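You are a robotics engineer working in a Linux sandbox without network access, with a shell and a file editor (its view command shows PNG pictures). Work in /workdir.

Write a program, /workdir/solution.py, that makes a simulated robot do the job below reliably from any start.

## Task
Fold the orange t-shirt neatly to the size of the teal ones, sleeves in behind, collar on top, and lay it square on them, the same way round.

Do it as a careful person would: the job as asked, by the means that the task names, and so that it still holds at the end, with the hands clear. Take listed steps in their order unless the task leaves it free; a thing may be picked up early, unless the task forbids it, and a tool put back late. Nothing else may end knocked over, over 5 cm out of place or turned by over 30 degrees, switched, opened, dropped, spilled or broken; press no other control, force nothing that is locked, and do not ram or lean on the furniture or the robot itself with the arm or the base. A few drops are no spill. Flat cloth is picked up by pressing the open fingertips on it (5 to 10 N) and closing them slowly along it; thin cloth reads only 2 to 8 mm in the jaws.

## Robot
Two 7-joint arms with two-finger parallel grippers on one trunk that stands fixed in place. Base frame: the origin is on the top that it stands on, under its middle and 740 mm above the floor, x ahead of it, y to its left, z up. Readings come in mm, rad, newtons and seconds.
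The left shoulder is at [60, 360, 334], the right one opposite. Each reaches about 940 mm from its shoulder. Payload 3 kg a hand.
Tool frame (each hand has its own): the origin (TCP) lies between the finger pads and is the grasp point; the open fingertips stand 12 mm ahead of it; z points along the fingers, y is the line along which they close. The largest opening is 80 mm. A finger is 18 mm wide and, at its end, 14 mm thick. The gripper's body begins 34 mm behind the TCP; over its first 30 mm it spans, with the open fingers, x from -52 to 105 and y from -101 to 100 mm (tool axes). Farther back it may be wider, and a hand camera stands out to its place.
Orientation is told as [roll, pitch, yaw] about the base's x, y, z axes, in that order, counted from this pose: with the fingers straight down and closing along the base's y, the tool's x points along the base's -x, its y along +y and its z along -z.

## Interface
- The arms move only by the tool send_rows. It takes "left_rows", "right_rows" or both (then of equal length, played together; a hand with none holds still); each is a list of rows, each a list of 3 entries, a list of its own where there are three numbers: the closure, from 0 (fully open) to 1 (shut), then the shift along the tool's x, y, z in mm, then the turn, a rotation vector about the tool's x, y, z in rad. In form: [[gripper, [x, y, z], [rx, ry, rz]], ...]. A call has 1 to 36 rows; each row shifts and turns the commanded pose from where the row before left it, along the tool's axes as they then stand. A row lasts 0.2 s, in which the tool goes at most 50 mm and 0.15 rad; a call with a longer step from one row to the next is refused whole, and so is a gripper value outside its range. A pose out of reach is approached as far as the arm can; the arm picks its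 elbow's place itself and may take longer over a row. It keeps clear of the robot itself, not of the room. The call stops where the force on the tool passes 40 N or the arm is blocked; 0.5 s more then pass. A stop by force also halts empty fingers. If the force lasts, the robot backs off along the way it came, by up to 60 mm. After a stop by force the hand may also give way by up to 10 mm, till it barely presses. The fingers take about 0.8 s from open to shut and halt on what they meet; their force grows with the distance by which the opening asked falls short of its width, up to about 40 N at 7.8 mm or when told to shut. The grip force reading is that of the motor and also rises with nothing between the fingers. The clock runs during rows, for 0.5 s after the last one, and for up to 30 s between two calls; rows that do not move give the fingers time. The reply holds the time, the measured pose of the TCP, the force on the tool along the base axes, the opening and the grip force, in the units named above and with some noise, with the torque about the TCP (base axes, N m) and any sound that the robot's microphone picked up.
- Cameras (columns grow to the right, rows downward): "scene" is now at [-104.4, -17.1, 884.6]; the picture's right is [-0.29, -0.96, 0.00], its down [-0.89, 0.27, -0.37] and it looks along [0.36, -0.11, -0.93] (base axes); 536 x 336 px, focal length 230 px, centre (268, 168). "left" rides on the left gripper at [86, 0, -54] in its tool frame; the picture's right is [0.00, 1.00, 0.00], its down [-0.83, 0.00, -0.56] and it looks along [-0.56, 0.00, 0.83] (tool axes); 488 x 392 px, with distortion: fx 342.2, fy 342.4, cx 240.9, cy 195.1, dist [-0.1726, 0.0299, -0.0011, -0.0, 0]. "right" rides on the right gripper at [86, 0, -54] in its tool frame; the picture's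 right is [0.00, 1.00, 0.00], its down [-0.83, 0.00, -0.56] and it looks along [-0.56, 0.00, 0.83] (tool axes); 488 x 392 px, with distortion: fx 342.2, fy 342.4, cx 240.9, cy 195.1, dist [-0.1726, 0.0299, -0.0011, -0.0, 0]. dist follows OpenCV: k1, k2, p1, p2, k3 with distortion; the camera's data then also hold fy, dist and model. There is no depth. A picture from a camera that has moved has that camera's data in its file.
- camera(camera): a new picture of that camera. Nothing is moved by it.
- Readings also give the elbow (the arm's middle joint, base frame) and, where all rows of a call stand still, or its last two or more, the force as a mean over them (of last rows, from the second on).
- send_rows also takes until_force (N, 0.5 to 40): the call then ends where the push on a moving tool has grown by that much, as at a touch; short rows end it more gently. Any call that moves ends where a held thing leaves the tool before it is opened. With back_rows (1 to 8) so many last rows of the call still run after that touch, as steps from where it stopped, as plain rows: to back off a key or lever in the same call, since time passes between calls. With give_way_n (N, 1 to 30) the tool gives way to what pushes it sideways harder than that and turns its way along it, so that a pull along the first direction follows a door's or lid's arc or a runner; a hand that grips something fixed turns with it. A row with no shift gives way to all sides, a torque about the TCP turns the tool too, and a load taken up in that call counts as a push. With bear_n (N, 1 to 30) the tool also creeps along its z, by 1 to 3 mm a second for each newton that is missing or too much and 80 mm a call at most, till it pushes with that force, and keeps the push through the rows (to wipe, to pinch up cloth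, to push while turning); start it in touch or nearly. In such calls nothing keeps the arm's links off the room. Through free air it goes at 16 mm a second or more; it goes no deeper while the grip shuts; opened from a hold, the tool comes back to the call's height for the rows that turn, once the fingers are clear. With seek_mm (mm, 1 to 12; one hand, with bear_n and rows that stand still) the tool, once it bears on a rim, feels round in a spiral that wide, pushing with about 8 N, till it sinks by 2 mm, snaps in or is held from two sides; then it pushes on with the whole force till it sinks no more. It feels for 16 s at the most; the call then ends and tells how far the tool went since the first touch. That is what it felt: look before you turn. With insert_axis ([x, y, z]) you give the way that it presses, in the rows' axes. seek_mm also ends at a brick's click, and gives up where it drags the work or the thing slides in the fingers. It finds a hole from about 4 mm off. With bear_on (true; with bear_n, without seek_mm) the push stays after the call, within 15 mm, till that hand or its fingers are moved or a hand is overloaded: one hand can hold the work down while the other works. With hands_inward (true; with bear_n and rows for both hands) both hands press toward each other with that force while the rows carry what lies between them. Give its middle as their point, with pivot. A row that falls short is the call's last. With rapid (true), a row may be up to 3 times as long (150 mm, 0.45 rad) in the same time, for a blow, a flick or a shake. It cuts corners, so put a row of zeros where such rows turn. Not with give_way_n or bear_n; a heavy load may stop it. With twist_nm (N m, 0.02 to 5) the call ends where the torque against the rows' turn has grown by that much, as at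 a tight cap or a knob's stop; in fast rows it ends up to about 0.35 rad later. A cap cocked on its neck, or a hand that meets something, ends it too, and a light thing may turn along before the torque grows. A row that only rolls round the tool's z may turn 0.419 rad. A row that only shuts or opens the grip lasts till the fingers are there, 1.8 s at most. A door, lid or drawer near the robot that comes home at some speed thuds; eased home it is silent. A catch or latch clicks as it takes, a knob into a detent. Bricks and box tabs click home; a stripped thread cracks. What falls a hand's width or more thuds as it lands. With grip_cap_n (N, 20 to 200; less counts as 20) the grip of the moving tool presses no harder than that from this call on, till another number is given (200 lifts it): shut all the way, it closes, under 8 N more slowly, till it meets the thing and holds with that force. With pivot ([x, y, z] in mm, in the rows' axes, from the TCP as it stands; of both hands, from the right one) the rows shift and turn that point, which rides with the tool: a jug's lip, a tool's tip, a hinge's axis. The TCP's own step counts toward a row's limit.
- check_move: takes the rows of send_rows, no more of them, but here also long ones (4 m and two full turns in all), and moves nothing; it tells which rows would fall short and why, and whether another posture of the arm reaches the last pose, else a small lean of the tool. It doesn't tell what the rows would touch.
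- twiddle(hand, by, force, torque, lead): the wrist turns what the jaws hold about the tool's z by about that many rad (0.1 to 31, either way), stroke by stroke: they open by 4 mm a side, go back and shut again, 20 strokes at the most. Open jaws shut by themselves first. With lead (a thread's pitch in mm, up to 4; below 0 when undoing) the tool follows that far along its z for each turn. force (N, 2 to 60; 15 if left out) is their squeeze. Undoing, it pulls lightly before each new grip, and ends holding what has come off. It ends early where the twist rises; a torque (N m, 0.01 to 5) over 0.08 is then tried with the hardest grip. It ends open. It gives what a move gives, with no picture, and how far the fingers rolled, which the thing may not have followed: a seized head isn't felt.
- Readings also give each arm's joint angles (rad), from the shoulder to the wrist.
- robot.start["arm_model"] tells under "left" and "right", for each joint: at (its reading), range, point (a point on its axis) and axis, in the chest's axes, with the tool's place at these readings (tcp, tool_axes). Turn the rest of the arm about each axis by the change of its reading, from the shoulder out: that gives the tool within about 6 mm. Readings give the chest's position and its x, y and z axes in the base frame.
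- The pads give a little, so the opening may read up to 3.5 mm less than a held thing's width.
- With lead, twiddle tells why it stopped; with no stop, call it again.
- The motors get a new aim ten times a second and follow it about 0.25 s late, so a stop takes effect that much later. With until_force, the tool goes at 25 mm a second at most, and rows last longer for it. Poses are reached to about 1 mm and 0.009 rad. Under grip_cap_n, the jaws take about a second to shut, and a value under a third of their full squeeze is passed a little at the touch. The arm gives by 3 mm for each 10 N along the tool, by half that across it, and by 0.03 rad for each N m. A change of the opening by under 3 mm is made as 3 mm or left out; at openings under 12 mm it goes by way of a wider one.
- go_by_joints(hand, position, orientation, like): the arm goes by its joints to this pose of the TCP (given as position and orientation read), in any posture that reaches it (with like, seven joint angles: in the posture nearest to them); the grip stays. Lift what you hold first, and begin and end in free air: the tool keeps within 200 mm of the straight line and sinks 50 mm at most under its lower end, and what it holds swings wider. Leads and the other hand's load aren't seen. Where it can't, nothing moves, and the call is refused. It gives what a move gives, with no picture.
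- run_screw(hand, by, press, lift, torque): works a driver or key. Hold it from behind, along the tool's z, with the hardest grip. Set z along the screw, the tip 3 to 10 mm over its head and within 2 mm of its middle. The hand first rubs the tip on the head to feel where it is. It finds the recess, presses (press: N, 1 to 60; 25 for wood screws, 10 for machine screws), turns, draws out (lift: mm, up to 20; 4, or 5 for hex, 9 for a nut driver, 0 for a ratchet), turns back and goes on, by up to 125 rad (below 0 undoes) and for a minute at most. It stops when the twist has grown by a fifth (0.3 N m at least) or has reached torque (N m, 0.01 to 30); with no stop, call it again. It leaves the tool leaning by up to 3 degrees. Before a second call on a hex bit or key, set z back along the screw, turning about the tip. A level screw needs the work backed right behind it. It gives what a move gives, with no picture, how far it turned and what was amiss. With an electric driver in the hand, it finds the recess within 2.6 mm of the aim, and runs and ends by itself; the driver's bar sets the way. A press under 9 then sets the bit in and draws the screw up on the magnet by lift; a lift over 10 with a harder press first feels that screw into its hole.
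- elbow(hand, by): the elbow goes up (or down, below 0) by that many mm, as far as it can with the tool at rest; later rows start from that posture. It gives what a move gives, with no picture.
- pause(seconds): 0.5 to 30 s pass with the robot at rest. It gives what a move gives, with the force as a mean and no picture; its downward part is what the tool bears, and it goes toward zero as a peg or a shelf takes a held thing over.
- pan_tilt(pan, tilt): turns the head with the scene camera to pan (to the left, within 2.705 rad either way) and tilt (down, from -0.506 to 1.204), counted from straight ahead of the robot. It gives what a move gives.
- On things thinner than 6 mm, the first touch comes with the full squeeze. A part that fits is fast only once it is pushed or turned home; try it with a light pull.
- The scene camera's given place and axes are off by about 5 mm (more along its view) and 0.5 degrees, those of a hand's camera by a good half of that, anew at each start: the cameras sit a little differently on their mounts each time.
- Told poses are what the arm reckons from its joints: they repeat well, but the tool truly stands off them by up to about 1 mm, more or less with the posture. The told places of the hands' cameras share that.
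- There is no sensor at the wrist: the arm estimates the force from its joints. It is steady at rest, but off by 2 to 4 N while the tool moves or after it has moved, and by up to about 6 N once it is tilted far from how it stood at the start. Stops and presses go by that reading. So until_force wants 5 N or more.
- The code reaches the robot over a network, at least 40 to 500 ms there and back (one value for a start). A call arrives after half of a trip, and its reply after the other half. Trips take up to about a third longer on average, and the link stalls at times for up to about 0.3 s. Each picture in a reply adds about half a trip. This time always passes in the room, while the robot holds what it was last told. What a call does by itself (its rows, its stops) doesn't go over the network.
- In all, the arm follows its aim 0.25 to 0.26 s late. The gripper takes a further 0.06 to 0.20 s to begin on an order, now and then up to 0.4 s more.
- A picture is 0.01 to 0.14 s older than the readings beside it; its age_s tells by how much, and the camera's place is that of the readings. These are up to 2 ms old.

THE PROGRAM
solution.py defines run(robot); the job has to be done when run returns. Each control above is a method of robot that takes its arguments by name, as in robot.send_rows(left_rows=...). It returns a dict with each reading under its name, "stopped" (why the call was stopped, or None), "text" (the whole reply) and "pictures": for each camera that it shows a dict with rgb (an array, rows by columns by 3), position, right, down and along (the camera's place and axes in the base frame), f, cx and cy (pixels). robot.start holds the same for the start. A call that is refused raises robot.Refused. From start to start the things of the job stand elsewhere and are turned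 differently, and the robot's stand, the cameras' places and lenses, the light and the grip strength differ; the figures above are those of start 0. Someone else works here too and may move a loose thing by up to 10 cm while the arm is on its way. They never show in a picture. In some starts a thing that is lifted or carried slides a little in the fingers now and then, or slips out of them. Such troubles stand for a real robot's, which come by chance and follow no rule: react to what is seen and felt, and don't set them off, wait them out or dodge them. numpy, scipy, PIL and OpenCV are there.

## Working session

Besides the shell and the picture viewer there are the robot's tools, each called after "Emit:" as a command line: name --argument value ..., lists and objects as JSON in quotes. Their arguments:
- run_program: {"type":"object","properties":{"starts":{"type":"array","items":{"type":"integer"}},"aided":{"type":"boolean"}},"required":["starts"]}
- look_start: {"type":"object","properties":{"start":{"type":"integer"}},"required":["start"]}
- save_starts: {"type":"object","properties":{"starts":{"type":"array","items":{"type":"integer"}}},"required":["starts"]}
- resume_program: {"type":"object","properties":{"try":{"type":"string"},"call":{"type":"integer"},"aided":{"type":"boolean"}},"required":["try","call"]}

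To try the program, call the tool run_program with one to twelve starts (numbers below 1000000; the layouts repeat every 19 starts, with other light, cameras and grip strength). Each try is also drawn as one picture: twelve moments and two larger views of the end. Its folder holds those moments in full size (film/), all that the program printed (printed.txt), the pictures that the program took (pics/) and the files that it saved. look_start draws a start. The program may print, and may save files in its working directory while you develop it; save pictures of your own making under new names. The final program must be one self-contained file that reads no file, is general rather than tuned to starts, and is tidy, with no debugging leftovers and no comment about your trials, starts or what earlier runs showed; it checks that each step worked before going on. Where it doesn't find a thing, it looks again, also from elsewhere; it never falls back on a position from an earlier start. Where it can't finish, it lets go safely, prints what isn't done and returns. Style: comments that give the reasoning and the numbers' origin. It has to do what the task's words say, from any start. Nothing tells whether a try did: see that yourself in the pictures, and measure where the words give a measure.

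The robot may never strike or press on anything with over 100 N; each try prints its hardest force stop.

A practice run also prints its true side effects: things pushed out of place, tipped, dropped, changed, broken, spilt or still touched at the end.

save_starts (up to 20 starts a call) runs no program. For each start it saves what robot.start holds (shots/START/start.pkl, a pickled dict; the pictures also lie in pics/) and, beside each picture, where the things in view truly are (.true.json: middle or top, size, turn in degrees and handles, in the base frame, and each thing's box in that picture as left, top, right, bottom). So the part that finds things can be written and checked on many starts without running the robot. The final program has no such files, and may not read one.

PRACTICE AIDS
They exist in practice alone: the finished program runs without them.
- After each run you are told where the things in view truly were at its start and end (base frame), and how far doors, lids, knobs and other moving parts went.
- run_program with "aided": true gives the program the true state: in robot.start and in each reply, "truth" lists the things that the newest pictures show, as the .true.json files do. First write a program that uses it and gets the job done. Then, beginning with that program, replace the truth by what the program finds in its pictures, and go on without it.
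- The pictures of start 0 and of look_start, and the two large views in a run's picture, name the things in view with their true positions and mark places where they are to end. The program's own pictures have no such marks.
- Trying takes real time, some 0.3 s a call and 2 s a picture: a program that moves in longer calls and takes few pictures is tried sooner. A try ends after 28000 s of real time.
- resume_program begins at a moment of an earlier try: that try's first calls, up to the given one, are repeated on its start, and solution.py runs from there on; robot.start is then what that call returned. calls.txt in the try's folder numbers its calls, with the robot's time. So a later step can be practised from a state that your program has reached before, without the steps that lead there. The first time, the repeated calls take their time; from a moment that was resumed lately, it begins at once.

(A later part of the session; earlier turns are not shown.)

```bash
cd /workdir; cat src/e_fold.py
```

```text
# ----------------------------------------------------------------- folding

CREASE = 89.0  # from the shirt's middle: half a teal shirt's width, less 3 mm that a crease spreads
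TAPER = 6.0    # the creases draw together by this much in 90 mm, so that the flaps' lower parts hang shut
SPAN = 130.0   # between the hands at the shoulders
TAUT = 336.0   # from the pile's near edge to hands 155 mm over it, which then draw the hem 30 mm onto it
ROLL = 0.33    # parts the two grippers' bodies at the shoulders and keeps their cameras off the table
STATIONS = np.arange(-90, 91, 10)  # along the pile, where the shirt's sides are measured
PROUD = 10.0


class Folding:
    """The shirt lies on its front, collar far: sleeves in, then collar over hem."""

    def __init__(self, arms, table):
        self.arms, self.table = arms, table
        self.neck = None

    def fold_sleeves(self):
        for side in (-1, 1):
            again(self.arms, self.fold_sleeve, side)
        cloth = self.measure()
        _, _, across = self.upper_part(cloth, 45, 170)
        log('strip', across.min(), across.max())
        if abs(across).max() > CREASE + 34:
            raise Trouble("a sleeve has fallen back out")

    def measure(self):
        view, cloth = self.table.look("right")
        upper = cloth.points[cloth.points[:, 0] > cloth.points[:, 0].max() - 200]
        self.neck, self.turn, misfit = collar(cloth, upper.mean(0) if self.neck is None else self.neck, AHEAD)
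        log('collar', self.neck, self.turn, misfit, view.kite(cloth))
        if view.kite(cloth)[0] is not None:
            raise Trouble("the shirt does not lie on its front")
        if misfit > 7:
            raise Trouble("the collar does not lie flat")
        return cloth

    def upper_part(self, cloth, first, last):
        """The outline between two distances from the collar: as it lies, and down and across."""
        offset = cloth.outline - self.neck
        down, across = -offset @ way(self.turn), offset @ left_of(way(self.turn))
        part = (down > first) & (down < last)
        return cloth.outline[part], down[part], across[part]

    def fold_sleeve(self, side):
        """The far arm, which has room to lean, turns a sleeve over the back like a page.

        The pinch swings about the crease and comes down 18 mm short, so that the
        shirt stays put; a crease can be drawn in afterwards, but not pushed out.
        """
        arms, hand, cloth = self.arms, "left" if side < 0 else "right", self.measure()
        outline, _, across = self.upper_part(cloth, 112, 140)
        inward, reach = -side * left_of(way(self.turn)), (side * across).max()
        if reach < 150:
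            raise Trouble("a sleeve lies under the shirt")
        edge = outline[np.argmax(side * across)]
        log('sleeve', side, reach, edge)
        arms.park(other(hand))
        arms.hover(hand, edge + 14 * inward, inward, 0.0)
        self.table.check_unmoved(hand, cloth, edge)
        arms.scoop(hand, edge + 14 * inward, inward, 40)
        crease, flap = edge + (reach - CREASE) * inward, reach - 30 - CREASE
        axes, arc = arms.aim[hand][1], []

        def held(place, height, angle):
            tip = vec(*place[:2], height)
            return tip, eased(hand, tip, lean(inward, angle) @ axes, AHEAD)

        for part in np.linspace(0, 1, 7)[1:]:
            radius, angle = flap - 18 * part, np.pi * part
            height = max(radius * np.sin(angle), min(0.45 * flap, 36))
            arc.append(held(crease - radius * np.cos(angle) * inward, height, 0.4 * part))
        # Held high, the crease is a wide loop that spreads once it is let go.
        arms.carry({hand: arc + [held(arc[-1][0], 20, 0.2)]}, 35)
        self.set_crease(hand, side)
        end, leaning = held(arms.aim[hand][0], 28, 0.42)
        arms.yielding({hand: [(end, leaning), (None, None, 30.0), (end + [*(15 * inward), 14], None, 64.0)]})
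        tip = end + [*(30 * inward), 100]
        arms.move({hand: [(end + [*(25 * inward), 45],), (tip, eased(hand, tip, axes, AHEAD))]}, slack=50)

    def set_crease(self, hand, side):
        """Draw the held flap in while the other hand watches the crease, 70 and 160 mm from the collar.

        The crease halves the line from where the pinch took the sleeve, some 125 mm
        from the collar and 230 mm away, to where it holds it now.
        """
        arms, ahead = self.arms, way(self.turn)
        outward = side * left_of(ahead)
        effect = np.array([[0.5, (down - 125) / 230] for down in (70, 160)])
        for _ in range(3):
            view = self.table.view_from(other(hand), *(self.neck - 130 * ahead + 280 * outward), 400, 6)
            cloth = self.table.cloth_in(view)
            creases = vec(*((side * self.upper_part(cloth, down - 12, down + 12)[2]).max(initial=0) for down in (70, 160)))
            excess = creases - [CREASE, CREASE - TAPER]
            if creases.min() < 70:  # the gripper hides one of them
                excess[:] = excess.max()
            log('crease', side, creases)
            if excess.max() < 4:
                return
            pull = np.clip(np.linalg.solve(effect, excess), [0, -20], [45, 20])
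            tip = arms.aim[hand][0] + [*(pull[1] * ahead - pull[0] * outward), 0]
            arms.carry({hand: [(tip, eased(hand, tip, arms.aim[hand][1], AHEAD))]}, 20)

    def take_shoulders(self):
        """Straddle the shoulder line just inside each crease, deep enough to catch the flap.

        Rolled, the camera of the hand beside the pile would dip onto it. So that hand
        pinches upright, and rises a little before it makes room for the other.
        """
        arms, table = self.arms, self.table
        cloth = self.measure()
        ahead, first = way(self.turn), "left" if table.side > 0 else "right"
        second, outward = other(first), table.side * left_of(way(self.turn))
        places = {hand: self.neck - 37 * ahead + side * SPAN / 2 * left_of(ahead) for hand, side in SIDE.items()}

        def rolled(hand, tip, roll):
            axes = lean(SIDE[hand] * left_of(ahead), roll) @ tool_axes(yaw=self.turn + SIDE[hand] * CAMERA_OUT)
            return tip, eased(hand, tip, axes, AHEAD)

        for hand, tip, roll in ((second, (*(places[second] - 90 * outward), 140), ROLL), (first, (*places[first], 130), 0)):
            if not arms.jump(hand, *rolled(hand, tip, roll)):
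                raise Trouble("the %s hand can't reach the shoulder" % hand)
        table.check_unmoved(first, cloth, places[first])
        arms.move({first: [((*places[first], 75), rolled(first, (*places[first], 20), 0)[1])]})
        arms.pinch({first: places[first]}, 74)
        arms.carry({first: [((*places[first], 22),), rolled(first, (*(places[first] - 3 * outward), 36), ROLL)]}, 15)
        arms.move({second: [((*places[second], 75), rolled(second, (*places[second], 20), ROLL)[1])]})
        arms.pinch({second: places[second]}, 74)

    def head_error(self):
        """How far the head's camera misplaces the pile, which a hand has seen from right above."""
        for hand in SIDE:
            self.arms.park(hand)
        teal = Patch(View(self.arms.picture("scene"), PILE_TOP / 2).teal)
        error = Box(teal, self.table.pile.top).middle - self.table.pile.middle if teal.area > 30000 else vec(0, 0)
        log('head error', error, teal.area)
        return error

    def lower_half(self, origin, turn):
        """Where the hem lies and where the sides, as the head sees them."""
        view = View(self.arms.picture("scene"), PILE_TOP + 6)
        along = (PLACES - origin) @ way(turn)
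        cloth = Patch(view.orange & (along > -90) & (along < 120))
        if not cloth.area:
            raise Trouble("the hem does not lie on the pile")
        offsets = cloth.points - origin
        hem, sides = np.percentile(offsets @ way(turn), 2), np.percentile(offsets @ left_of(way(turn)), [0.5, 99.5])
        log('lower half', round(hem), sides.round())
        return hem, sides

    def over_pile(self, points, pace, cupped=0.0, tilt=0.0, aside=0.0):
        """Carry the strip along the pile. Points: from its near edge, over its top, and the wrists' least lean."""
        pile, ahead = self.table.pile, -self.table.pile.top
        origin = vec(*(pile.middle - pile.length / 2 * ahead + aside * left_of(ahead)), PILE_TOP)
        rolls = ROLL + cupped + self.table.side * vec(-0.13, 0.13)  # the wrist nearer to its shoulder needs the room
        self.arms.carry(side_by_side(self.arms, [(x, SPAN / 2, z, least) for x, z, least in points],
                                     origin, heading(ahead), rolls, tilt), pace)

    def lay_lower_half(self, error):
        """Hang the strip, so that its flaps fall shut, and lay its hem half on the pile.

        The hem is set down a little short and drawn up over the pile's edge, which
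        flattens it and sets its place. With both flaps shut it is under 190 mm wide.
        If not, it is hung again with the wrists rolled outward, which cups it; and
        a hand 2 mm higher than the other swings it 1 mm to that side. After the
        second time, up to 22 mm more than the pile's width will do.
        """
        arms, pile = self.arms, self.table.pile
        near_edge, x, half = pile.middle + pile.length / 2 * pile.top, arms.aim["left"][0][0], SPAN / 2
        arms.carry(side_by_side(arms, [(x - 5, half, 70), (x - 30, half, 270), (max(x - 60, near_edge[0]), half, 500, 0.45)],
                                (0, self.neck[1], 0), 0.0, (ROLL, ROLL)))
        short, cupped, tilt = 5.0, 0.0, 10.0 * self.table.side
        for tries, widest in enumerate((192, 192, 200, 206, 206)):
            # Leaning far ahead, the wrists keep the elbows from swinging back off the table.
            self.over_pile([(150, 330, 0.4)] * (tries > 0) + [(30 - short, 470, 0.6)] * 3, 36, cupped, tilt, tilt / 3)
            self.over_pile([(15 - short, 458, 0.6)] + [(-short, z, 0.6) for z in (450, 445, 440)]
                           + [(15 - short, 400, 0.55), (70, 345, 0.45)], 30, cupped, tilt, tilt / 3)
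            self.over_pile([(200, 235, 0.3), (TAUT, 155, 0.25)], 26)
            hem, sides = self.lower_half(near_edge + error, heading(-pile.top))
            if np.ptp(sides) < widest and abs(sides).max() < widest / 2 + 1 + tries and hem < 44:
                break
            short = min(short + max(hem - 36, 0), 30)
            cupped = min(cupped + 0.35 * (np.ptp(sides) > 182), 0.5)
            tilt = np.clip(tilt - 1.4 * sides.mean(), -30, 30)
        if hem < 16:
            self.over_pile([(TAUT + min(28 - hem, 50), 155, 0.25)], 16)

    def lay_upper_half(self):
        """The hands come back on an arc about the fold, and slip off the shoulders over the pile's near end."""
        arms = self.arms
        for hand in SIDE:  # an elbow that has swung out would fall lower still
            arms.raise_elbow(hand)
        self.over_pile([(250, 180, 0.25), (205, 160, 0.35), (150, 112, 0.35)], 30)
        self.over_pile([(110, 72, 0.35), (84, 46, 0.35), (66, 33, 0.35)], 24)
        back = vec(*self.table.pile.top, 0)
        arms.yielding({hand: [(arms.aim[hand][0] + 18 * back + [0, 0, 5], None, 60.0, 4), (None,)] for hand in SIDE})
        clear = {hand: arms.aim[hand][0] + [10, side * 20, 110] for hand, side in SIDE.items()}
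        arms.yielding({hand: [(tip - [10, side * 17, 55], None, 60.0), (tip, eased(hand, tip, arms.aim[hand][1], AHEAD))]
                       for (hand, side), tip in zip(SIDE.items(), clear.values())})

    def stroke(self, height):
        """The pinches leave the shoulders curled up: two open fingers brush them flat toward the collar."""
        arms, pile = self.arms, self.table.pile
        hand = "right" if self.table.side > 0 else "left"
        arms.park(other(hand))
        axes = lean(-pile.top, 0.15) @ tool_axes(yaw=heading(pile.top))
        points = [(vec(*(pile.middle + along * pile.top), PILE_TOP + z), axes, 80.0) for along, z in
                  ((0, 110), (0, height + 16), (25, height), (140, height - 4), (140, 110))]
        if arms.jump(hand, *points[0][:2]):
            arms.yielding({hand: points[:4]}, 20)
            arms.yielding({hand: points[4:]})

    def look_at_pile(self, offset, height):
        """The hand that saw the pile looks, so that its camera's error cancels."""
        pile = self.table.pile
        view = self.table.view_from("left" if pile.middle[1] > 60 else "right", *(pile.middle + offset), 400, PILE_TOP + height)
        cloth = Patch(view.orange & (pile.outside(PLACES) < 150))
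        if cloth.area < 20000:
            raise Trouble("the shirt does not lie on the pile")
        return view, cloth

    def overhang(self, outward):
        """How far the shirt reaches beyond a side of the pile at the STATIONS; seen from outside, where what droops shows."""
        pile = self.table.pile
        offsets = self.look_at_pile(180 * outward, 10)[1].points - pile.middle
        along = np.clip(offsets @ pile.top, STATIONS[0], STATIONS[-1])
        edge = vec(*((offsets[abs(along - place) <= 5] @ outward).max(initial=0) - HALF[1] for place in STATIONS))
        log('side', np.round(edge).astype(int).tolist())
        return edge

    def tuck(self, outward, along):
        """Two fingers lift what droops over a side of the pile, and press it in between the layers."""
        arms, pile = self.arms, self.table.pile
        hand, place = "left" if outward[1] > 0 else "right", pile.middle + along * pile.top + HALF[1] * outward
        axes = lean(outward, 0.45) @ tool_axes(yaw=heading(-outward))
        points = [(vec(*(place + out * outward), z), axes, 24.0) for out, z in
                  ((55, 110), (55, 20), (24, 24), (12, PILE_TOP + 6), (0, PILE_TOP + 8), (30, PILE_TOP + 12), (55, 110))]
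        arms.park(other(hand))
        if arms.jump(hand, *points[0][:2]):
            arms.yielding({hand: points[:2]})
            arms.yielding({hand: points[2:5]}, 10)
            arms.yielding({hand: points[5:]}, 25)

    def neaten_side(self, outward):
        """Tuck in what stands out from the line of a side, a sleeve mostly; returns that side's overhang."""
        edge = self.overhang(outward)
        for _ in range(2):
            proud = STATIONS[edge > np.clip(np.percentile(edge, 25) + 9, PROUD, 19)]
            if not len(proud):
                break
            for along in np.linspace(proud[0], proud[-1], 2 * int(np.ptp(proud) / 55) + 3)[1::2]:  # the fingers span 52 mm
                self.tuck(outward, along)
            edge = self.overhang(outward)
        return edge

    def faults(self):
        """What keeps the folded shirt from being neat and square on the pile.

        The limits are the task's (25 mm for size and edges, 15 mm for what sticks
        out), less 2 or 3 mm for the measure.
        """
        pile, faults = self.table.pile, []
        edges = [self.neaten_side(outward) for outward in (pile.side, -pile.side)]
        beyond = [edge.max() for edge in edges]
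        if any(edge.max() > np.clip(np.median(edge) + 14, 6, 20) for edge in edges):
            faults.append("something sticks out at a side")
        if any(np.percentile(edge, 20) < -22 for edge in edges):
            faults.append("a side falls short of the pile's")
        view, cloth = self.look_at_pile(0, 18)
        along = (cloth.points - pile.middle) @ pile.top
        ends = vec(np.percentile(along, 99.8) - 117, -np.percentile(along, 0.2) - 110)  # the collar's peaks, the fold
        neck, turn, misfit = collar(cloth, pile.middle, pile.top)
        kite, _ = view.kite(cloth)
        middle = pile.middle + (np.median(edges[0]) - np.median(edges[1])) / 2 * pile.side
        log('edges', ends.round(), np.round(beyond), 'collar', round((neck - middle) @ pile.side), round(wrap(turn - heading(pile.top)), 2),
            round(misfit, 1), 'kite', kite is not None and round((kite - middle) @ pile.side), 'teal', view.teal.sum() * 4)
        if not -22 < sum(beyond) < 22 or abs(ends.sum()) > 22:
            faults.append("it is not the pile's size")
        if abs(ends).max() > 22 or view.teal.sum() * CELL ** 2 > 7000:
            faults.append("it does not cover the pile")
        if misfit > 5 or abs((neck - middle) @ pile.side) > 22 or abs(wrap(turn - heading(pile.top))) > 0.21:
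            faults.append("its collar does not lie flat in the middle")
        if kite is None or abs((kite - middle) @ pile.side) > 25:
            faults.append("its front is not smooth and straight")
        return faults
```

```bash
cd /workdir; cat src/f_slide.py; grep -n -A32 "def lay_by_cuffs" src_old10/d_spread.py
```

```text
# -------------------------------------------------------- sliding the pile

HALF = vec(112, 93)  # of the pile: along it and across it
# For each side (collar, right, fold, left): the distance from the pile's middle at which the fingers
# meet it, their opening, and how far to the right and to the left of its middle they can stand on it.
# At the collar they go, shut, into the hollow between the two peaks.
BEARING = ((112, 0.0, 0, 0), (93, 80.0, -45, 32), (97, 80.0, -28, 28), (88, 80.0, -32, 45))
FOLD = 2
# What stands on the table: both arms' feet, round in front and wider behind, and the mast's.
FEET = np.array([SHOULDER[hand] + offset for hand in SIDE for offset in
                 [72 * way(angle) for angle in np.arange(-1.2, 1.3, 0.3)] + [(x, y) for x in (10, -60, -130) for y in (-92, 92)]]
                + [(37, y) for y in (-40, 0, 40)])
LEFT_TURN = np.array([[0, 1], [-1, 0]])


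def pose_of(box):
    """x, y and the heading from the collar to the fold."""
    return vec(*box.middle, heading(-box.top))


def within(pose, goal, slack):
    return bool((abs(vec(*(pose - goal)[:2], wrap(pose[2] - goal[2]))) < slack).all())


def room_round(poses, places):
    """The least distance between the pile at some poses and some places."""
    offset = places[None] - poses[:, None, :2]
    cos, sin = np.cos(poses[:, 2:]), np.sin(poses[:, 2:])
    along, across = offset[..., 0] * cos + offset[..., 1] * sin, offset[..., 1] * cos - offset[..., 0] * sin
    return np.maximum(abs(along) - HALF[0], abs(across) - HALF[1]).min()


def strain(hand, fingers, wrists):
    """A low wrist is at ease 290 to 650 mm from its shoulder; the arm has to keep off the other one and the mast."""
    out = np.linalg.norm(wrists - SHOULDER[hand], axis=1)
    room = np.linalg.norm(np.vstack([fingers, wrists]) - SHOULDER[other(hand)], axis=1).min()
    mast = np.linalg.norm(wrists, axis=1).min()
    if out.min() < 226 or out.max() > 780 or room < 190 or mast < 135:
        return np.inf
    return 2 * max(290 - out.min(), 0) + max(out.max() - 650, 0) + 3 * max(220 - mast, 0)


class Push:
    """Two open fingers drive the pile by one of its four sides, along an even arc.

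    They slip along the side, so the pile goes square to it, like a cart. The push
    is stable if friction's line of action runs between the fingertips; on a bend
    that line lies outward by 0.7 deep^2 times the curvature.
    """

    def __init__(self, start, side, chord, turn, shut=False):
        self.start, self.side, self.chord, self.turn = start, side, chord, turn
        self.deep, self.opening, *self.bearing = BEARING[side]
        self.risk = 400 * shut  # shut fingers get into a nook, but hardly steer a straight side
        if shut:
            self.opening, self.bearing = 0.0, (0, 0)
        self.line = -0.7 * self.deep ** 2 * turn / max(chord, 1e-3)
        spread = 4 + self.opening / 5
        self.steerable = chord > 12 and self.bearing[0] - spread < self.line < self.bearing[1] + spread
        self.end = self.at(1.0) if self.steerable else None

    def at(self, part):
        chord = self.chord * part * np.sinc(part * self.turn / 2 / np.pi) / np.sinc(self.turn / 2 / np.pi)
        return self.start + [*(chord * way(self.start[2] + self.side * np.pi / 2 + part * self.turn / 2)), part * self.turn]

    def price(self, table, obstacles, barred, farthest):
        """Choose the hand, its lean and its place on the side; infinite if anything is in the way."""
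        poses, best = np.array([self.at(part) for part in np.linspace(0, 1, int(self.chord / 30) + 2)]), np.inf
        if (room_round(poses, obstacles) < min(12, room_round(np.array([self.start, table.home]), obstacles) - 3)
                or poses[:, 0].max() > max(farthest, self.start[0]) + 8
                or abs(poses[:, 1]).max() > max(abs(table.home[1]), 360) + 70):
            return best
        self.poses = np.vstack([poses[:1], poses])
        ahead = np.stack([way(pose[2] + self.side * np.pi / 2) for pose in self.poses])
        aside = ahead @ LEFT_TURN
        hands = [hand for hand in SIDE if not any(
            (hand, self.side) == failed[:2] and norm(failed[2] - self.start[:2]) < 45 for failed in barred)]
        for shift in set(np.clip(self.line + vec(0, -22, 22), *self.bearing)):
            for gap in (32, 12):  # the fingers come down clear of the side
                tips = self.poses[:, :2] - (self.deep + 9) * ahead + shift * aside
                tips[0] -= gap * ahead[0]
                fingers = np.vstack([tips + u * (self.opening / 2 + 10) * aside for u in (-1, 0, 1)])
                if np.linalg.norm(fingers[:, None] - obstacles, axis=-1).min() > 10 + gap / 3:
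                    break
            else:
                continue
            # Shut fingers may lean sideways too, which keeps the wrist away from its shoulder.
            for tilt, roll in [(tilt, roll) for tilt in (0.45, 0.3) for roll in ((0,) if self.opening else (0, 0.35, -0.35))]:
                wrists = tips + 219 * (np.sin(roll) * aside - np.sin(tilt) * ahead)
                if wrists[:, 0].min() < -150 or wrists[:, 0].max() + 90 > table.wall:
                    continue
                for hand in hands:
                    price = (200 + self.chord + 2 * abs(self.line - shift) + self.line ** 2 / 20 + 100 * abs(roll)
                             + 4 * (32 - gap) + self.risk + strain(hand, fingers, wrists))
                    if price < best:
                        best, self.hand, self.tips, self.tilt, self.roll = price, hand, tips, tilt, roll
        return best

    def waypoints(self):
        """The hand's way, for each of the two ways round that its last joint allows, the easier first.

        The wrist trails, so that only the fingertips touch, and their lowest corner stays 2 mm
        over the table: higher up they would ride on the lower shirt's round edge and pin it.
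        The fold is rounder still, so there they all but touch the table.
        """
        height, choices = (0.5 if self.side == FOLD else 2) + 9 * np.sin(self.tilt) + 14 * abs(self.roll), []
        for flip in (0, np.pi):
            points, joints = [], []
            for tip, pose in zip(self.tips, self.poses):
                ahead = way(pose[2] + self.side * np.pi / 2)
                axes = lean(left_of(ahead), self.roll) @ lean(-ahead, self.tilt) @ tool_axes(yaw=heading(ahead) + flip)
                points.append((vec(*tip, height), axes))
                # The last joint turns 2.85 rad either way from -0.8; trailing across the arm's plane takes up to 0.6 of that.
                across = SIDE[self.hand] * left_of(unit(tip - SHOULDER[self.hand])) @ ahead
                joints.append(posture(self.hand, *points[-1])[6] + 0.8 + 0.6 * across)
            if np.ptp(joints) < np.pi:
                choices.append((np.abs(joints).max() + 0.5 * (flip == 0), points))  # behind, the camera hangs low
        return [points for _, points in sorted(choices, key=lambda choice: choice[0])]


def aloft(hand, tip, axes, ahead):
    """Two waypoints up from the table, for a hand that has the pile `ahead` of it.

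    Rising, the wrist nears its shoulder; so it also draws away to where it has room, 340 mm from it.
    """
    out = (tip - 219 * axes[:, 2])[:2] - SHOULDER[hand]
    away = unit(out - max(out @ ahead, 0) * ahead) * max(340 - norm(out), 0)
    return [((*(tip[:2] + away / 2), 55), axes), ((*(tip[:2] + away), 125), axes)]


def routes(start, goal, slack):
    """One push that ends near a pose, and pairs of pushes that end on it."""
    turn, offset = wrap(goal[2] - start[2]), goal[:2] - start[:2]
    for side in range(4):
        for bend in turn + slack[2] * vec(0, -0.25, 0.25, -0.5, 0.5):
            push = Push(start, side, offset @ way(start[2] + side * np.pi / 2 + bend / 2), bend)
            if push.steerable and within(push.end, goal, 0.6 * slack):
                yield [push]
        for bend in {turn, *np.round(np.arange(-1.8, 1.81, 0.15), 2)}:
            for then in range(4):
                first, second = start[2] + side * np.pi / 2 + bend / 2, start[2] + then * np.pi / 2 + (bend + turn) / 2
                if abs(np.sin(second - first)) > 0.05:
                    chords = vec(-offset @ left_of(way(second)), offset @ left_of(way(first))) / np.sin(second - first)
                    route = [Push(start, side, chords[0], bend)]
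                    if route[0].steerable:
                        route.append(Push(route[0].end, then, chords[1], turn - bend))
                        if route[1].steerable:
                            yield route


class Sliding:
    """The teal shirts are stiff, so they slide as one, and what lies on them rides along."""

    def __init__(self, arms, table):
        self.arms, self.table = arms, table
        self.touched = False

    def lack(self):
        """The sleeves reach 250 mm from the lane's middle, the gripper that takes one 90 mm more."""
        table = self.table
        return 330 - (table.side * (table.pile.corners()[:, 1] - table.lane)).min()

    def out_of_lane(self):
        table, pose = self.table, pose_of(self.table.pile)
        x = min(max(pose[0], 304), table.farthest_pile())
        self.to(vec(x, table.lane + table.side * 455, np.clip(pose[2], -0.05, 0.05)), vec(26, 28, 0.2))

    def beside(self, neck):
        """Bring the pile, its collar toward the robot, as near to the strip as that lets it.

        The last fold needs room for the wrists between the pile and the shoulders,
        and reaches 230 mm beyond the pile's middle.
        """
        table = self.table
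        farthest = min(table.farthest_pile() + 18, 380, table.wall - 360)
        nearest = min(farthest - 44, 286)
        goal = vec((nearest + farthest) / 2, neck[1] + table.side * 218, -0.03 * table.side)
        while room_round(goal + [[0, 0, 0], [-60, 0, 0]], table.cloth_outline) < 26:
            goal[1] += table.side * 4
        self.to(goal, vec((farthest - nearest) / 2, 19, 0.18))

    def home(self, loaded):
        """Back to where the pile lay; by up to 20 mm farther from the robot's feet, so that the shirt stays clear of them."""
        if self.touched:
            home = self.table.home
            shift = np.clip(45 - room_round(home[None], FEET), 0, 20)
            goals = [home + [*(shift * way(angle)), 0] for angle in np.arange(0, 6.2, np.pi / 8)]
            self.to(max(goals, key=lambda goal: room_round(goal[None], FEET)), vec(22 - shift / 4, 22 - shift / 3, 0.24), loaded)

    def to(self, goal, slack, loaded=False):
        """Push and look by turns, till the pile's x, y and heading are within `slack` of a pose.

        A little more will do where the rest would take a long way round.
        """
        table, barred = self.table, []
        obstacles = FEET if loaded else np.vstack([FEET, table.cloth_outline[::5]])
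        utmost = table.edge - (54 if table.free_edge else 130)
        if not self.touched:  # someone may have moved it since the first look
            table.find_pile()
            table.home = pose_of(table.pile)
        for tries in range(20):
            pose = pose_of(table.pile)
            log('pile', pose.round(2).tolist(), 'goal', goal.round(2).tolist(), table.pile.length.round(), table.pile.width.round())
            near = within(pose, goal, 1.6 * slack)
            if within(pose, goal, slack) or near and (len(barred) > 1 or tries > 13):
                return
            price, push = self.plan(pose, goal, slack, obstacles, barred, table.farthest_pile())
            if near and price > (1500 if loaded else 700):
                return
            if not push:  # the pile may overhang the edge a little more, and end less exactly
                _, push = self.plan(pose, goal, 1.6 * slack, obstacles, barred, utmost)
            if not push:
                raise Trouble("there is no way to slide the pile")
            expected = self.drive(push)
            if expected is not None:
                self.touched = True
                table.find_pile(expected, loaded)
            if norm(table.pile.middle - pose[:2]) < 6:
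                barred.append((push.hand, push.side, pose[:2]))
        raise Trouble("the pile can't be slid into place")

    def plan(self, start, goal, slack, *bounds):
        """The price of the cheapest way there, and its first push.

        A best-first search over a few standard pushes; from each pose that it
        reaches, one or two pushes more may end on the goal.
        """
        best, queue, seen = (np.inf, [None]), [(0.0, 0, 0.0, start, [])], set()
        for tries in range(500):
            if not queue or queue[0][0] > best[0] - 200 or tries > 40 and best[1][0]:
                break
            _, _, spent, pose, before = heapq.heappop(queue)
            for route in routes(pose, goal, slack):
                price = spent + sum(200 + push.chord for push in route)
                for push in route:
                    if price < best[0]:
                        price += push.price(self.table, *bounds) - 200 - push.chord
                if price < best[0]:
                    best = (price, before + route)
            steps = [Push(pose, side, chord, chord * curve) for side in range(4) for chord in (45, 90, 160, 250)
                     for curve in (-1 / 120, -1 / 300, 0, 1 / 300, 1 / 120)]
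            for push in steps + [Push(pose, FOLD, 90, 0, shut=True)]:
                if push.steerable and spent + 900 < best[0]:
                    cell, price = tuple(np.rint(push.end / [25, 25, 0.15])), spent + push.price(self.table, *bounds)
                    if price < np.inf and cell not in seen:
                        seen.add(cell)
                        guess = 400 + norm(push.end[:2] - goal[:2]) + 700 * max(abs(wrap(push.end[2] - goal[2])) - 0.5, 0)
                        heapq.heappush(queue, (price + guess, len(seen), price, push.end, before + [push]))
        log('route', np.round(best[0]), [(p.hand[0], p.side, p.tilt, p.roll, round(p.chord), p.end.round(2).tolist()) for p in best[1] if p])
        return best[0], best[1][0]

    def drive(self, push):
        """Make a push, or as much of it as the arm can, and tell where the pile should be then.

        Over more than 280 mm the elbow would fall behind, and shut fingers don't
        hold the pile straight for more than 140; so long pushes are made in parts.
        """
        arms, hand = self.arms, push.hand
        arms.park(other(hand))
        most = 1 / np.ceil(push.chord / (280 if push.opening else 140))
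        for part in (most, most / 2):
            for points in push.waypoints():
                last = 1 + int(np.ceil(part * (len(points) - 2)))
                first_ahead, ahead = (way(push.poses[i][2] + push.side * np.pi / 2) for i in (0, last))
                (start, axes), (half_up, above) = points[0], aloft(hand, *points[0], first_ahead)
                descent = [(*half_up, push.opening), ((*start[:2], 22),), (start, None, None, 2)]

                def retreat(tip, axes):
                    tip = tip - [*(25 * ahead), -8]
                    return [(tip, axes, max(push.opening, 44.0), 2)] + aloft(hand, tip, axes, ahead)

                if arms.jump(hand, *above) and arms.can({hand: descent + points[1:last + 1] + retreat(*points[last])}):
                    arms.yielding({hand: descent})
                    if not arms.last["stopped"]:
                        wary = push.roll or push.side == FOLD
                        arms.yielding({hand: points[1:last + 1]}, 24, **({"until_force": 18} if wary else {}))
                    arms.yielding({hand: retreat(*arms.aim[hand])})
                    return push.poses[last]
        return None
359:    def lay_by_cuffs(self):
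360-        half, out = CUFF_SPAN / 2, self.table.edge + (60 if self.table.free_edge else -30)
361-        self.arms.carry(side_by_side(self.arms, [(min(out, 400), half - 25, 330), (out - 40, half, 430)], self.origin), 42)
362-        self.lay_down(half, 365)  # the hem hangs up to that far under the cuffs
363-
364-    def hem(self, view, cloth):
365-        """The hem's two corners, if it is the shirt's far edge: straight, stitched and about its full width."""
366-        ends = {hand: int(np.argmax(cloth.outline @ (1.3, side))) for hand, side in SIDE.items()}
367-        corners = {hand: cloth.outline[end] for hand, end in ends.items()}
368-        hem = corners["left"] - corners["right"]
369-        if abs(norm(hem) - WIDTH) > 60 or abs(hem[0]) > 110:
370-            return None
371-        between = np.arange(ends["right"], ends["left"] + len(cloth.outline) * (ends["left"] < ends["right"]))
372-        stray = abs((cloth.outline.take(between, 0, mode="wrap") - corners["right"]) @ unit(left_of(hem))).max()
373-        stitched = np.median(stitching(view, cloth).take(between, mode="wrap"))  # the hem has 0.09, a fold 0.02
374-        log('hem', hem.round(), round(stray), stitched.round(3))
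375-        return corners if stray < 35 and stitched > 0.045 else None
376-
377-    def take_hem(self):
378-        arms, table = self.arms, self.table
379-        view, cloth = table.look("right")
380-        corners = self.hem(view, cloth)
381-        if not corners:
382-            raise Trouble("the hem does not lie open")
383-        inward = {hand: cloth.inward(corner) for hand, corner in corners.items()}
384-        places = {hand: corners[hand] + 19 * inward[hand] for hand in SIDE}
385-        for hand in ("right", "left"):
386-            arms.hover(hand, places[hand], inward[hand])
387-        table.check_unmoved("left", cloth, places["left"])
388-        arms.pinch(places, 36)
389-        return min(norm(places["left"] - places["right"]) / 2 + 4, WIDTH / 2 - 12)
390-
391-    def lay_by_hem(self, half):
```

```bash
cd /workdir; for s in 133 134 136 137 139 140 145 146 148 149 150 159; do echo "--- $s"; grep -E "^(wedge|hang|hem|ATTEMPT|TROUBLE|== |edge)|something outside" runs/071_start$s/log.txt | cut -c1-230 | awk '{printf "%s | ", $0} END {print ""}' | cut -c1-2300; done
```

```text
--- 133
edge 501.0 True -100.0 [294.40651038 262.47043821] | == out | wedge [ 337.93636364 -133.26363636] [0.96269047 0.27060498] | hang 215 58 0 [ 156. -203.] 97140.0 12 | hem [-12. 310.] 2 0.101 | == flat | == sleeves | == beside | send t=261.6 r=1552 l [177 196 485] F1 g4.6 u-283 q[-0.1 -1.1  0.1  2.5  0.7  2.2 -1.2] r [165  68 498] F-1 g5.8 u-163 q[ 0.8 -0.7  0.2  2.5  1.2  1.1 -0.8] stopped in row 4 (left hand): the arm was blocked (forearm on something o | TROUBLE stopped in row 4 (left hand): the arm was blocked (forearm on something outside); the commanded pose is now the measured one  | ATTEMPT 0 273.6 ['stopped in row 4 (left hand): the arm was blocked (forearm on something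 outside); the commanded pose is now the measured one'] | == aside | == out | wedge None None | hang 217 60 0 [188. -35.] 85420.0 0 | hem [ 70. 295.] 30 0.021 | hang 194 66 0 [126. -12.] 112028.0 0 | hem [-58. 304.] 7 0.09 | hem [-61. 309.] 7 0.105 | == flat | == sleeves | == beside | edges [-7. -0.] [-8. -2.] collar 4 0.02 3.8 kite -8 teal 0 | ATTEMPT 1 658.2 [] | == home | 
--- 134
edge 492.0 True -100.0 [290.1143792  466.43833162] | == aside | wedge [ 277.62711864 -213.42372881] [0.02956808 0.99956277] | hang 207 34 0 [180.  11.] 103004.0 0 | hang 174 58 0 [160.  24.] 94972.0 184 | hem [ 82. 292.] 6 0.109 | hang 133 16 0 [ 35. -74.] 88000.0 0 | send t=195.2 r=1447 l [280  33 348] F0 g3.8 u-138 q[ 0.6 -0.5  0.3  2.5  0.2  1.2 -0.7] r [ 281 -235  342] F1 g4.6 u-269 q[ 0.3 -1.   0.2  2.8  0.2  1.4 -1.2] stopped in row 17 (right hand): the arm was blocked (upper arm on somet | TROUBLE stopped in row 17 (right hand): the arm was blocked (upper arm on something outside); the commanded pose is now the measured one  | ATTEMPT 0 209.4 ['stopped in row 17 (right hand): the arm was blocked (upper arm on something outside); the commanded pose is now the measured one'] | == aside | wedge None None | hang 195 -16 0 [269.  86.] 82960.0 0 | hem [-21. 350.] 39 0.02 | hang 195 26 0 [ 166. -100.] 99244.0 0 | hang 159 6 0 [269. -35.] 45928.0 12 | hang 128 62 0 [161. -62.] 64504.0 6 | hang 144 42 0 [282. -34.] 55192.0 0 | hang 131 30 0 [202.   9.] 46492.0 0 | hang 123 2 0 [ 74. -29.] 90296.0 92 | hang 174 52 0 [ 290. -288.] 58872.0 0 | hem [ 13. 353.] 36 0.02 | hang 221 18 0 [167.  10.] 102804.0 0 | hang 188 54 0 [125.  66.] 102212.0 160 | hang 197 48 0 [140.  29.] 65468.0 0 | hang 109 22 0 [  -8. -119.] 84684.0 129 | hem [-79. 370.] 105 0.021 | TROUBLE object of type 'int' has no len() Traceback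 (most recent call last): | ATTEMPT 1 765.5 ["object of type 'int' has no len()"] | == aside | wedge None None | hang 210 50 0 [ 236. -225.] 74172.0 8 | hang 231 48 0 [ 154. -233.] 107588.0 0 | hem [ -2. 311.] 2 0.11 | hem [ -2. 309.] 2 0.107 | == flat | == sleeves | == beside | edges [0. 0.] [9. 6.] collar 6 -0.1 3.6 kite -17 teal 0 | ATTEMPT 2 1153.9 [] | == home | 
--- 136
edge 493.0 True -100.0 [283.17951361 492.12643695] | == aside | wedge [ 270.44444444 -215.28395062] None | hang 216 36 0 [192. -34.] 99196.0 0 | hang 179 48 0 [ 150. -110.] 104432.0 60 | hem [ 64. 302.] 4 0.102 | hang 215 56 0 [ 174. -213.] 83796.0 0 | hang 208 36 0 [ 152. -240.] 101152.0 122 | send t=233.2 r=1954 l [260 108 246] F0 g2.7 u-247 q[ 0.1 -0.9  0.8  2.8  0.7  1.1 -1.2] r [ 257 -306  246] F-1 g3.0 u-216 q[ 0.5 -0.8 -0.3  2.9 -0.1  1.4 -1.2] stopped in row 16 (left hand): the arm was blocked (upper arm on somet | TROUBLE stopped in row 16 (left hand): the arm was blocked (upper arm on something outside); the commanded pose is now the measured one  | ATTEMPT 0 247.5 ['stopped in row 16 (left hand): the arm was blocked (upper arm on something outside); the commanded pose is now the measured one'] | == aside | wedge None None | hang 198 46 0 [ 215. -183.] 66968.0 146 | hang 175 22 0 [106. -91.] 81040.0 0 | hem [-75. 254.] 30 0.067 | hem [-76. 255.] 30 0.061 | == flat | TROUBLE the collar does not lie flat  | ATTEMPT 1 471.6 ['the collar does not lie flat'] | == aside | wedge None None | hang 205 24 0 [260.   5.] 64848.0 0 | hem [ 62. 314.] 32 0.016 | hang 193 28 0 [158. -35.] 111280.0 192 | hem [ 62. 298.] 5 0.103 | hang 123 6 0 [  5. -90.] 85848.0 0 | hem [107. 321.] 46 0.024 | TROUBLE object of type 'int' has no len() Traceback (most recent call last): | ATTEMPT 2 701.8 ["object of type 'int'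 has no len()"] | == home | 
--- 137
edge 516.0 False 100.0 [ 168.80700366 -167.10413794] | TROUBLE there is no way to slide the pile  | ATTEMPT 0 37.8 ['there is no way to slide the pile'] | == aside | TROUBLE there is no way to slide the pile  | ATTEMPT 1 103.6 ['there is no way to slide the pile'] | == aside | TROUBLE there is no way to slide the pile  | ATTEMPT 2 139.6 ['there is no way to slide the pile'] | == aside | TROUBLE there is no way to slide the pile  | ATTEMPT 3 175.2 ['there is no way to slide the pile'] | == aside | TROUBLE there is no way to slide the pile  | ATTEMPT 4 212.2 ['there is no way to slide the pile'] | == home | 
--- 139
edge 443.0 True -56.5 [289.16018567 404.98209641] | == aside | wedge None None | hang 207 24 0 [ 189. -181.] 99964.0 0 | hang 109 38 0 [   6. -127.] 96488.0 165 | hem [-107.  318.] 46 0.014 | TROUBLE object of type 'int' has no len() Traceback (most recent call last): | ATTEMPT 0 169.1 ["object of type 'int' has no len()"] | == aside | wedge None None | hang 199 24 0 [247. -50.] 64596.0 0 | hang 124 14 0 [  59. -112.] 106400.0 138 | hem [-94. 359.] 45 0.013 | TROUBLE object of type 'int' has no len() Traceback (most recent call last): | ATTEMPT 1 323.5 ["object of type 'int' has no len()"] | == aside | wedge [304.         -92.86666667] None | hang 184 46 0 [251. -89.] 57112.0 12 | hang 119 4 0 [104. -54.] 68664.0 0 | hang 120 52 0 [112. -87.] 83628.0 0 | hang 193 80 0 [ 234. -226.] 44528.0 0 | hang 144 26 0 [ 43. -18.] 92336.0 0 | hem [ 56. 334.] 18 0.003 | TROUBLE object of type 'int' has no len() Traceback (most recent call last): | ATTEMPT 2 578.7 ["object of type 'int' has no len()"] | == aside | wedge None None | hang 224 42 0 [197.  50.] 81172.0 0 | TROUBLE object of type 'int' has no len() Traceback (most recent call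 last): | ATTEMPT 3 699.0 ["object of type 'int' has no len()"] | == home | 
--- 140
edge 343.0 True -0.0 [132.03847871 569.24063868] | wedge [233.74358974 -64.68376068] None | hang 221 -4 0 [ 173. -105.] 109668.0 0 | hem [-15. 348.] 9 0.05 | TROUBLE the hem does not lie open  | ATTEMPT 0 91.1 ['the hem does not lie open'] | == aside | wedge None None | hang 140 14 0 [177. -84.] 66508.0 0 | hem [ 46. 349.] 59 0.018 | hang 152 -22 0 [ 289. -160.] 61452.0 0 | hem [ 33. 357.] 38 -0.003 | hang 153 46 0 [170. 179.] 96976.0 0 | hang 119 -4 0 [127.  54.] 97372.0 0 | hem [-55. 339.] 48 0.026 | hang 166 -22 0 [253. 211.] 89404.0 0 | hem [  0. 273.] 16 0.005 | hang 130 20 0 [149. -86.] 68108.0 0 | hem [ 60. 289.] 20 0.008 | hang 137 8 0 [309.  74.] 45804.0 0 | hem [-16. 360.] 28 0.006 | hang 160 34 0 [260.  36.] 55284.0 0 | hem [-26. 333.] 32 0.002 | hang 114 -2 0 [ 308. -132.] 44212.0 0 | hem [ 60. 274.] 20 0.008 | hang 137 -8 0 [342. 148.] 43568.0 0 | hem [-18. 367.] 30 0.002 | hang 113 -4 0 [310. 161.] 42208.0 0 | hem [ 19. 366.] 25 -0.001 | hang 164 30 0 [220.  56.] 64452.0 0 | hem [ 15. 355.] 26 -0.012 | hang 145 10 0 [ 248. -115.] 55388.0 0 | TROUBLE the shirt does not open out  | ATTEMPT 1 602.8 ['the shirt does not open out'] | == aside | wedge None None | hang 144 20 0 [152. -45.] 83800.0 0 | hang 114 54 0 [116.  10.] 83196.0 0 | hem [-19. 362.] 31 0.006 | hang 135 -4 0 [62. 40.] 100284.0 0 | hang 100 0 0 [-8. 76.] 62016.0 0 | TROUBLE no corner of the shirt is within reach  | ATTEMPT 2 802.4 ['no corner of the shirt is within reach'] | == home | 
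--- 145
edge 395.0 True -31.499999999999996 [212.05201506 163.49903587] | == out | wedge None None | hang 235 44 0 [200.  89.] 86928.0 0 | hang 188 74 0 [ 118. -150.] 111140.0 0 | hang 186 82 0 [148. -98.] 56200.0 0 | hang 142 20 0 [57. 43.] 91872.0 0 | hem [ 41. 319.] 33 0.05 | hem [ 33. 290.] 32 0.058 | == flat | TROUBLE a hand fell short of its goal  | ATTEMPT 0 340.4 ['a hand fell short of its goal'] | TROUBLE a pinch came up empty  | ATTEMPT 1 413.9 ['a pinch came up empty'] | == aside | wedge None None | hang 174 36 0 [216.  38.] 49664.0 0 | hem [ -4. 364.] 23 0.074 | TROUBLE the hem does not lie open  | ATTEMPT 2 558.3 ['the hem does not lie open'] | == aside | wedge None None | hang 188 -2 0 [312. -53.] 63288.0 0 | hem [ -8. 264.] 56 0.012 | hang 159 18 0 [150. -83.] 73456.0 0 | hang 182 28 0 [328.  88.] 45992.0 0 | hem [ 10. 348.] 27 0.005 | hang 133 58 0 [212.  26.] 67412.0 17 | hang 155 -6 0 [104. 107.] 107700.0 0 | hem [-11. 314.] 58 0.014 | hang 134 -24 0 [ 255. -120.] 64612.0 0 | hang 169 -4 0 [98. 57.] 90736.0 18 | hem [-50. 344.] 44 0.024 | TROUBLE no corner of the shirt is within reach  | ATTEMPT 3 937.1 ['no corner of the shirt is within reach'] | == home | 
--- 146
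edge 494.0 True -100.0 [303.8901398  479.21918008] | == aside | wedge None None | hang 206 16 0 [213.  -2.] 99080.0 0 | hang 184 42 0 [160.   5.] 100280.0 39 | hem [ 72. 292.] 7 0.102 | hang 130 20 0 [ 84. -99.] 91520.0 0 | send t=189.4 r=1396 l [248  31 297] F-1 g3.0 u-141 q[ 0.6 -0.5  0.4  2.6  0.2  1.  -0.7] r [ 247 -231  295] F1 g3.6 u-257 q[ 0.4 -1.   0.1  2.9  0.2  1.4 -1.1] stopped in row 18 (right hand): the arm was blocked (upper arm on some | TROUBLE stopped in row 18 (right hand): the arm was blocked (upper arm on something outside); the commanded pose is now the measured one  | ATTEMPT 0 204.7 ['stopped in row 18 (right hand): the arm was blocked (upper arm on something outside); the commanded pose is now the measured one'] | == aside | wedge None None | hang 142 34 0 [ 166. -104.] 66292.0 0 | hang 141 28 0 [  92. -117.] 99636.0 0 | hang 157 44 0 [138. -15.] 70260.0 5 | hem [ 62. 354.] 57 0.011 | hang 153 70 0 [ 112. -211.] 101584.0 0 | hem [ 70. 289.] 18 0.083 | hem [ 70. 292.] 17 0.083 | == flat | == sleeves | == beside | edges [-10.  -1.] [-2. 13.] collar -14 0.04 2.7 kite -12 teal 0 | ATTEMPT 1 723.9 [] | == home | 
--- 148
edge 392.0 True -29.4 [166.48350584 544.13646209] | wedge [ 272.85294118 -101.30392157] [0.91587854 0.40145548] | hang 215 60 0 [ 178. -144.] 93316.0 0 | hem [-15. 306.] 3 0.099 | == flat | == sleeves | == beside | edges [ 3. -5.] [11. -2.] collar 1 0.1 4.1 kite -2 teal 60 | ATTEMPT 0 346.4 [] | == home | 
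--- 149
edge 499.0 True -100.0 [282.77497467 406.40311825] | == aside | wedge None None | hang 100 20 0 [ 298. -175.] 31684.0 0 | hang 132 10 0 [  15. -178.] 114336.0 0 | send t=137.0 r=1043 l [277  32 368] F0 g3.1 u-143 q[ 0.6 -0.5  0.3  2.5  0.2  1.2 -0.7] r [ 279 -233  365] F1 g1.8 u-259 q[ 0.4 -1.   0.1  2.8  0.1  1.4 -1.1] stopped in row 17 (right hand): the arm was blocked (upper arm on somet | TROUBLE stopped in row 17 (right hand): the arm was blocked (upper arm on something outside); the commanded pose is now the measured one  | ATTEMPT 0 150.4 ['stopped in row 17 (right hand): the arm was blocked (upper arm on something outside); the commanded pose is now the measured one'] | == aside | wedge None None | hang 143 -2 0 [219. -70.] 75996.0 0 | hang 139 10 0 [ 131. -129.] 90892.0 154 | hem [-46. 322.] 28 0.024 | hang 165 74 0 [198. -94.] 78300.0 41 | hang 178 32 0 [137.  54.] 102712.0 0 | hang 184 68 0 [ 127. -142.] 86244.0 95 | hang 169 36 0 [  50. -187.] 122088.0 205 | send t=433.3 r=4817 l [293  69 342] F0 g3.9 u-173 q[ 0.5 -0.6  0.4  2.6  0.2  1.2 -0.9] r [ 306 -272  338] F1 g3.9 u-272 q[ 0.1 -1.   0.2  2.8  0.1  1.3 -1.4] stopped in row 17 (right hand): the arm was blocked (upper arm on somet | TROUBLE stopped in row 17 (right hand): the arm was blocked (upper arm on something outside); the commanded pose is now the measured one  | ATTEMPT 1 447.8 ['stopped in row 17 (right hand): the arm was blocked (upper arm on something outside); the commanded pose is now the measured one'] | == aside | wedge None None | hang 150 26 0 [ 130. -101.] 78856.0 123 | hang 203 42 0 [160. -85.] 96372.0 2 | hem [ 70. 345.] 44 0.012 | TROUBLE object of type 'int' has no len() Traceback (most recent call last): | ATTEMPT 2 633.1 ["object of type 'int' has no len()"] | == home | 
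--- 150
edge 441.0 True -55.5 [248.72090644 572.45673413] | wedge [ 324.17877095 -124.29050279] [0.99953137 0.03061121] | hang 215 64 0 [ 157. -174.] 100248.0 0 | hem [-13. 306.] 3 0.098 | == flat | == sleeves | == beside | edges [-11.   3.] [-0. -3.] collar 7 -0.06 3.4 kite -5 teal 236 | ATTEMPT 0 277.7 [] | == home | 
--- 159
edge 342.0 True -0.0 [132.75208209 568.88994923] | wedge [228.02620087 -74.75982533] [0.90626623 0.42270737] | hang 215 46 0 [ 168. -100.] 93504.0 54 | hang 169 72 0 [115. -78.] 87388.0 80 | hem [  1. 356.] 21 0.015 | hang 174 22 0 [212.  62.] 81620.0 12 | hem [ 68. 341.] 7 0.057 | hem [ 60. 322.] 9 0.041 | TROUBLE the hem does not lie open  | ATTEMPT 0 166.1 ['the hem does not lie open'] | == aside | wedge None None | hang 208 48 0 [299. -25.] 53212.0 0 | hem [-58. 298.] 21 0.006 | hang 131 24 0 [ 118. -109.] 91716.0 0 | hang 195 82 0 [166. -16.] 90060.0 131 | hang 100 -12 0 [180. 148.] 67116.0 0 | hem [ -8. 335.] 19 0.011 | hang 131 -2 0 [180.  -4.] 75328.0 306 | hem [-61. 277.] 27 0.004 | hang 107 -6 0 [110.  40.] 69556.0 5 | hem [-37. 378.] 63 0.03 | hang 122 -14 0 [82. 65.] 81892.0 292 | hem [-45. 374.] 40 0.019 | hang 165 76 0 [112. -36.] 91136.0 233 | hang 127 2 0 [50. -9.] 105600.0 268 | hang 171 36 0 [208. -16.] 81332.0 0 | hang 100 14 0 [25.  0.] 89168.0 0 | hang 120 4 0 [268. 116.] 44520.0 0 | hang 126 24 0 [192. 113.] 50424.0 0 | TROUBLE the shirt does not open out  | ATTEMPT 1 735.2 ['the shirt does not open out'] | == aside | wedge None None | hang 180 4 0 [346. -62.] 49020.0 0 | hem [-10. 350.] 19 0.014 | hang 145 52 0 [152.  80.] 84820.0 0 | hem [ 44. 369.] 25 0.042 | hang 147 18 0 [117.   2.] 108052.0 0 | TROUBLE object of type 'int' has no len() Traceback (most recent call last): | ATTEMPT 2 946.2 ["object of type 'int' has no len()"]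 | == home | 
```

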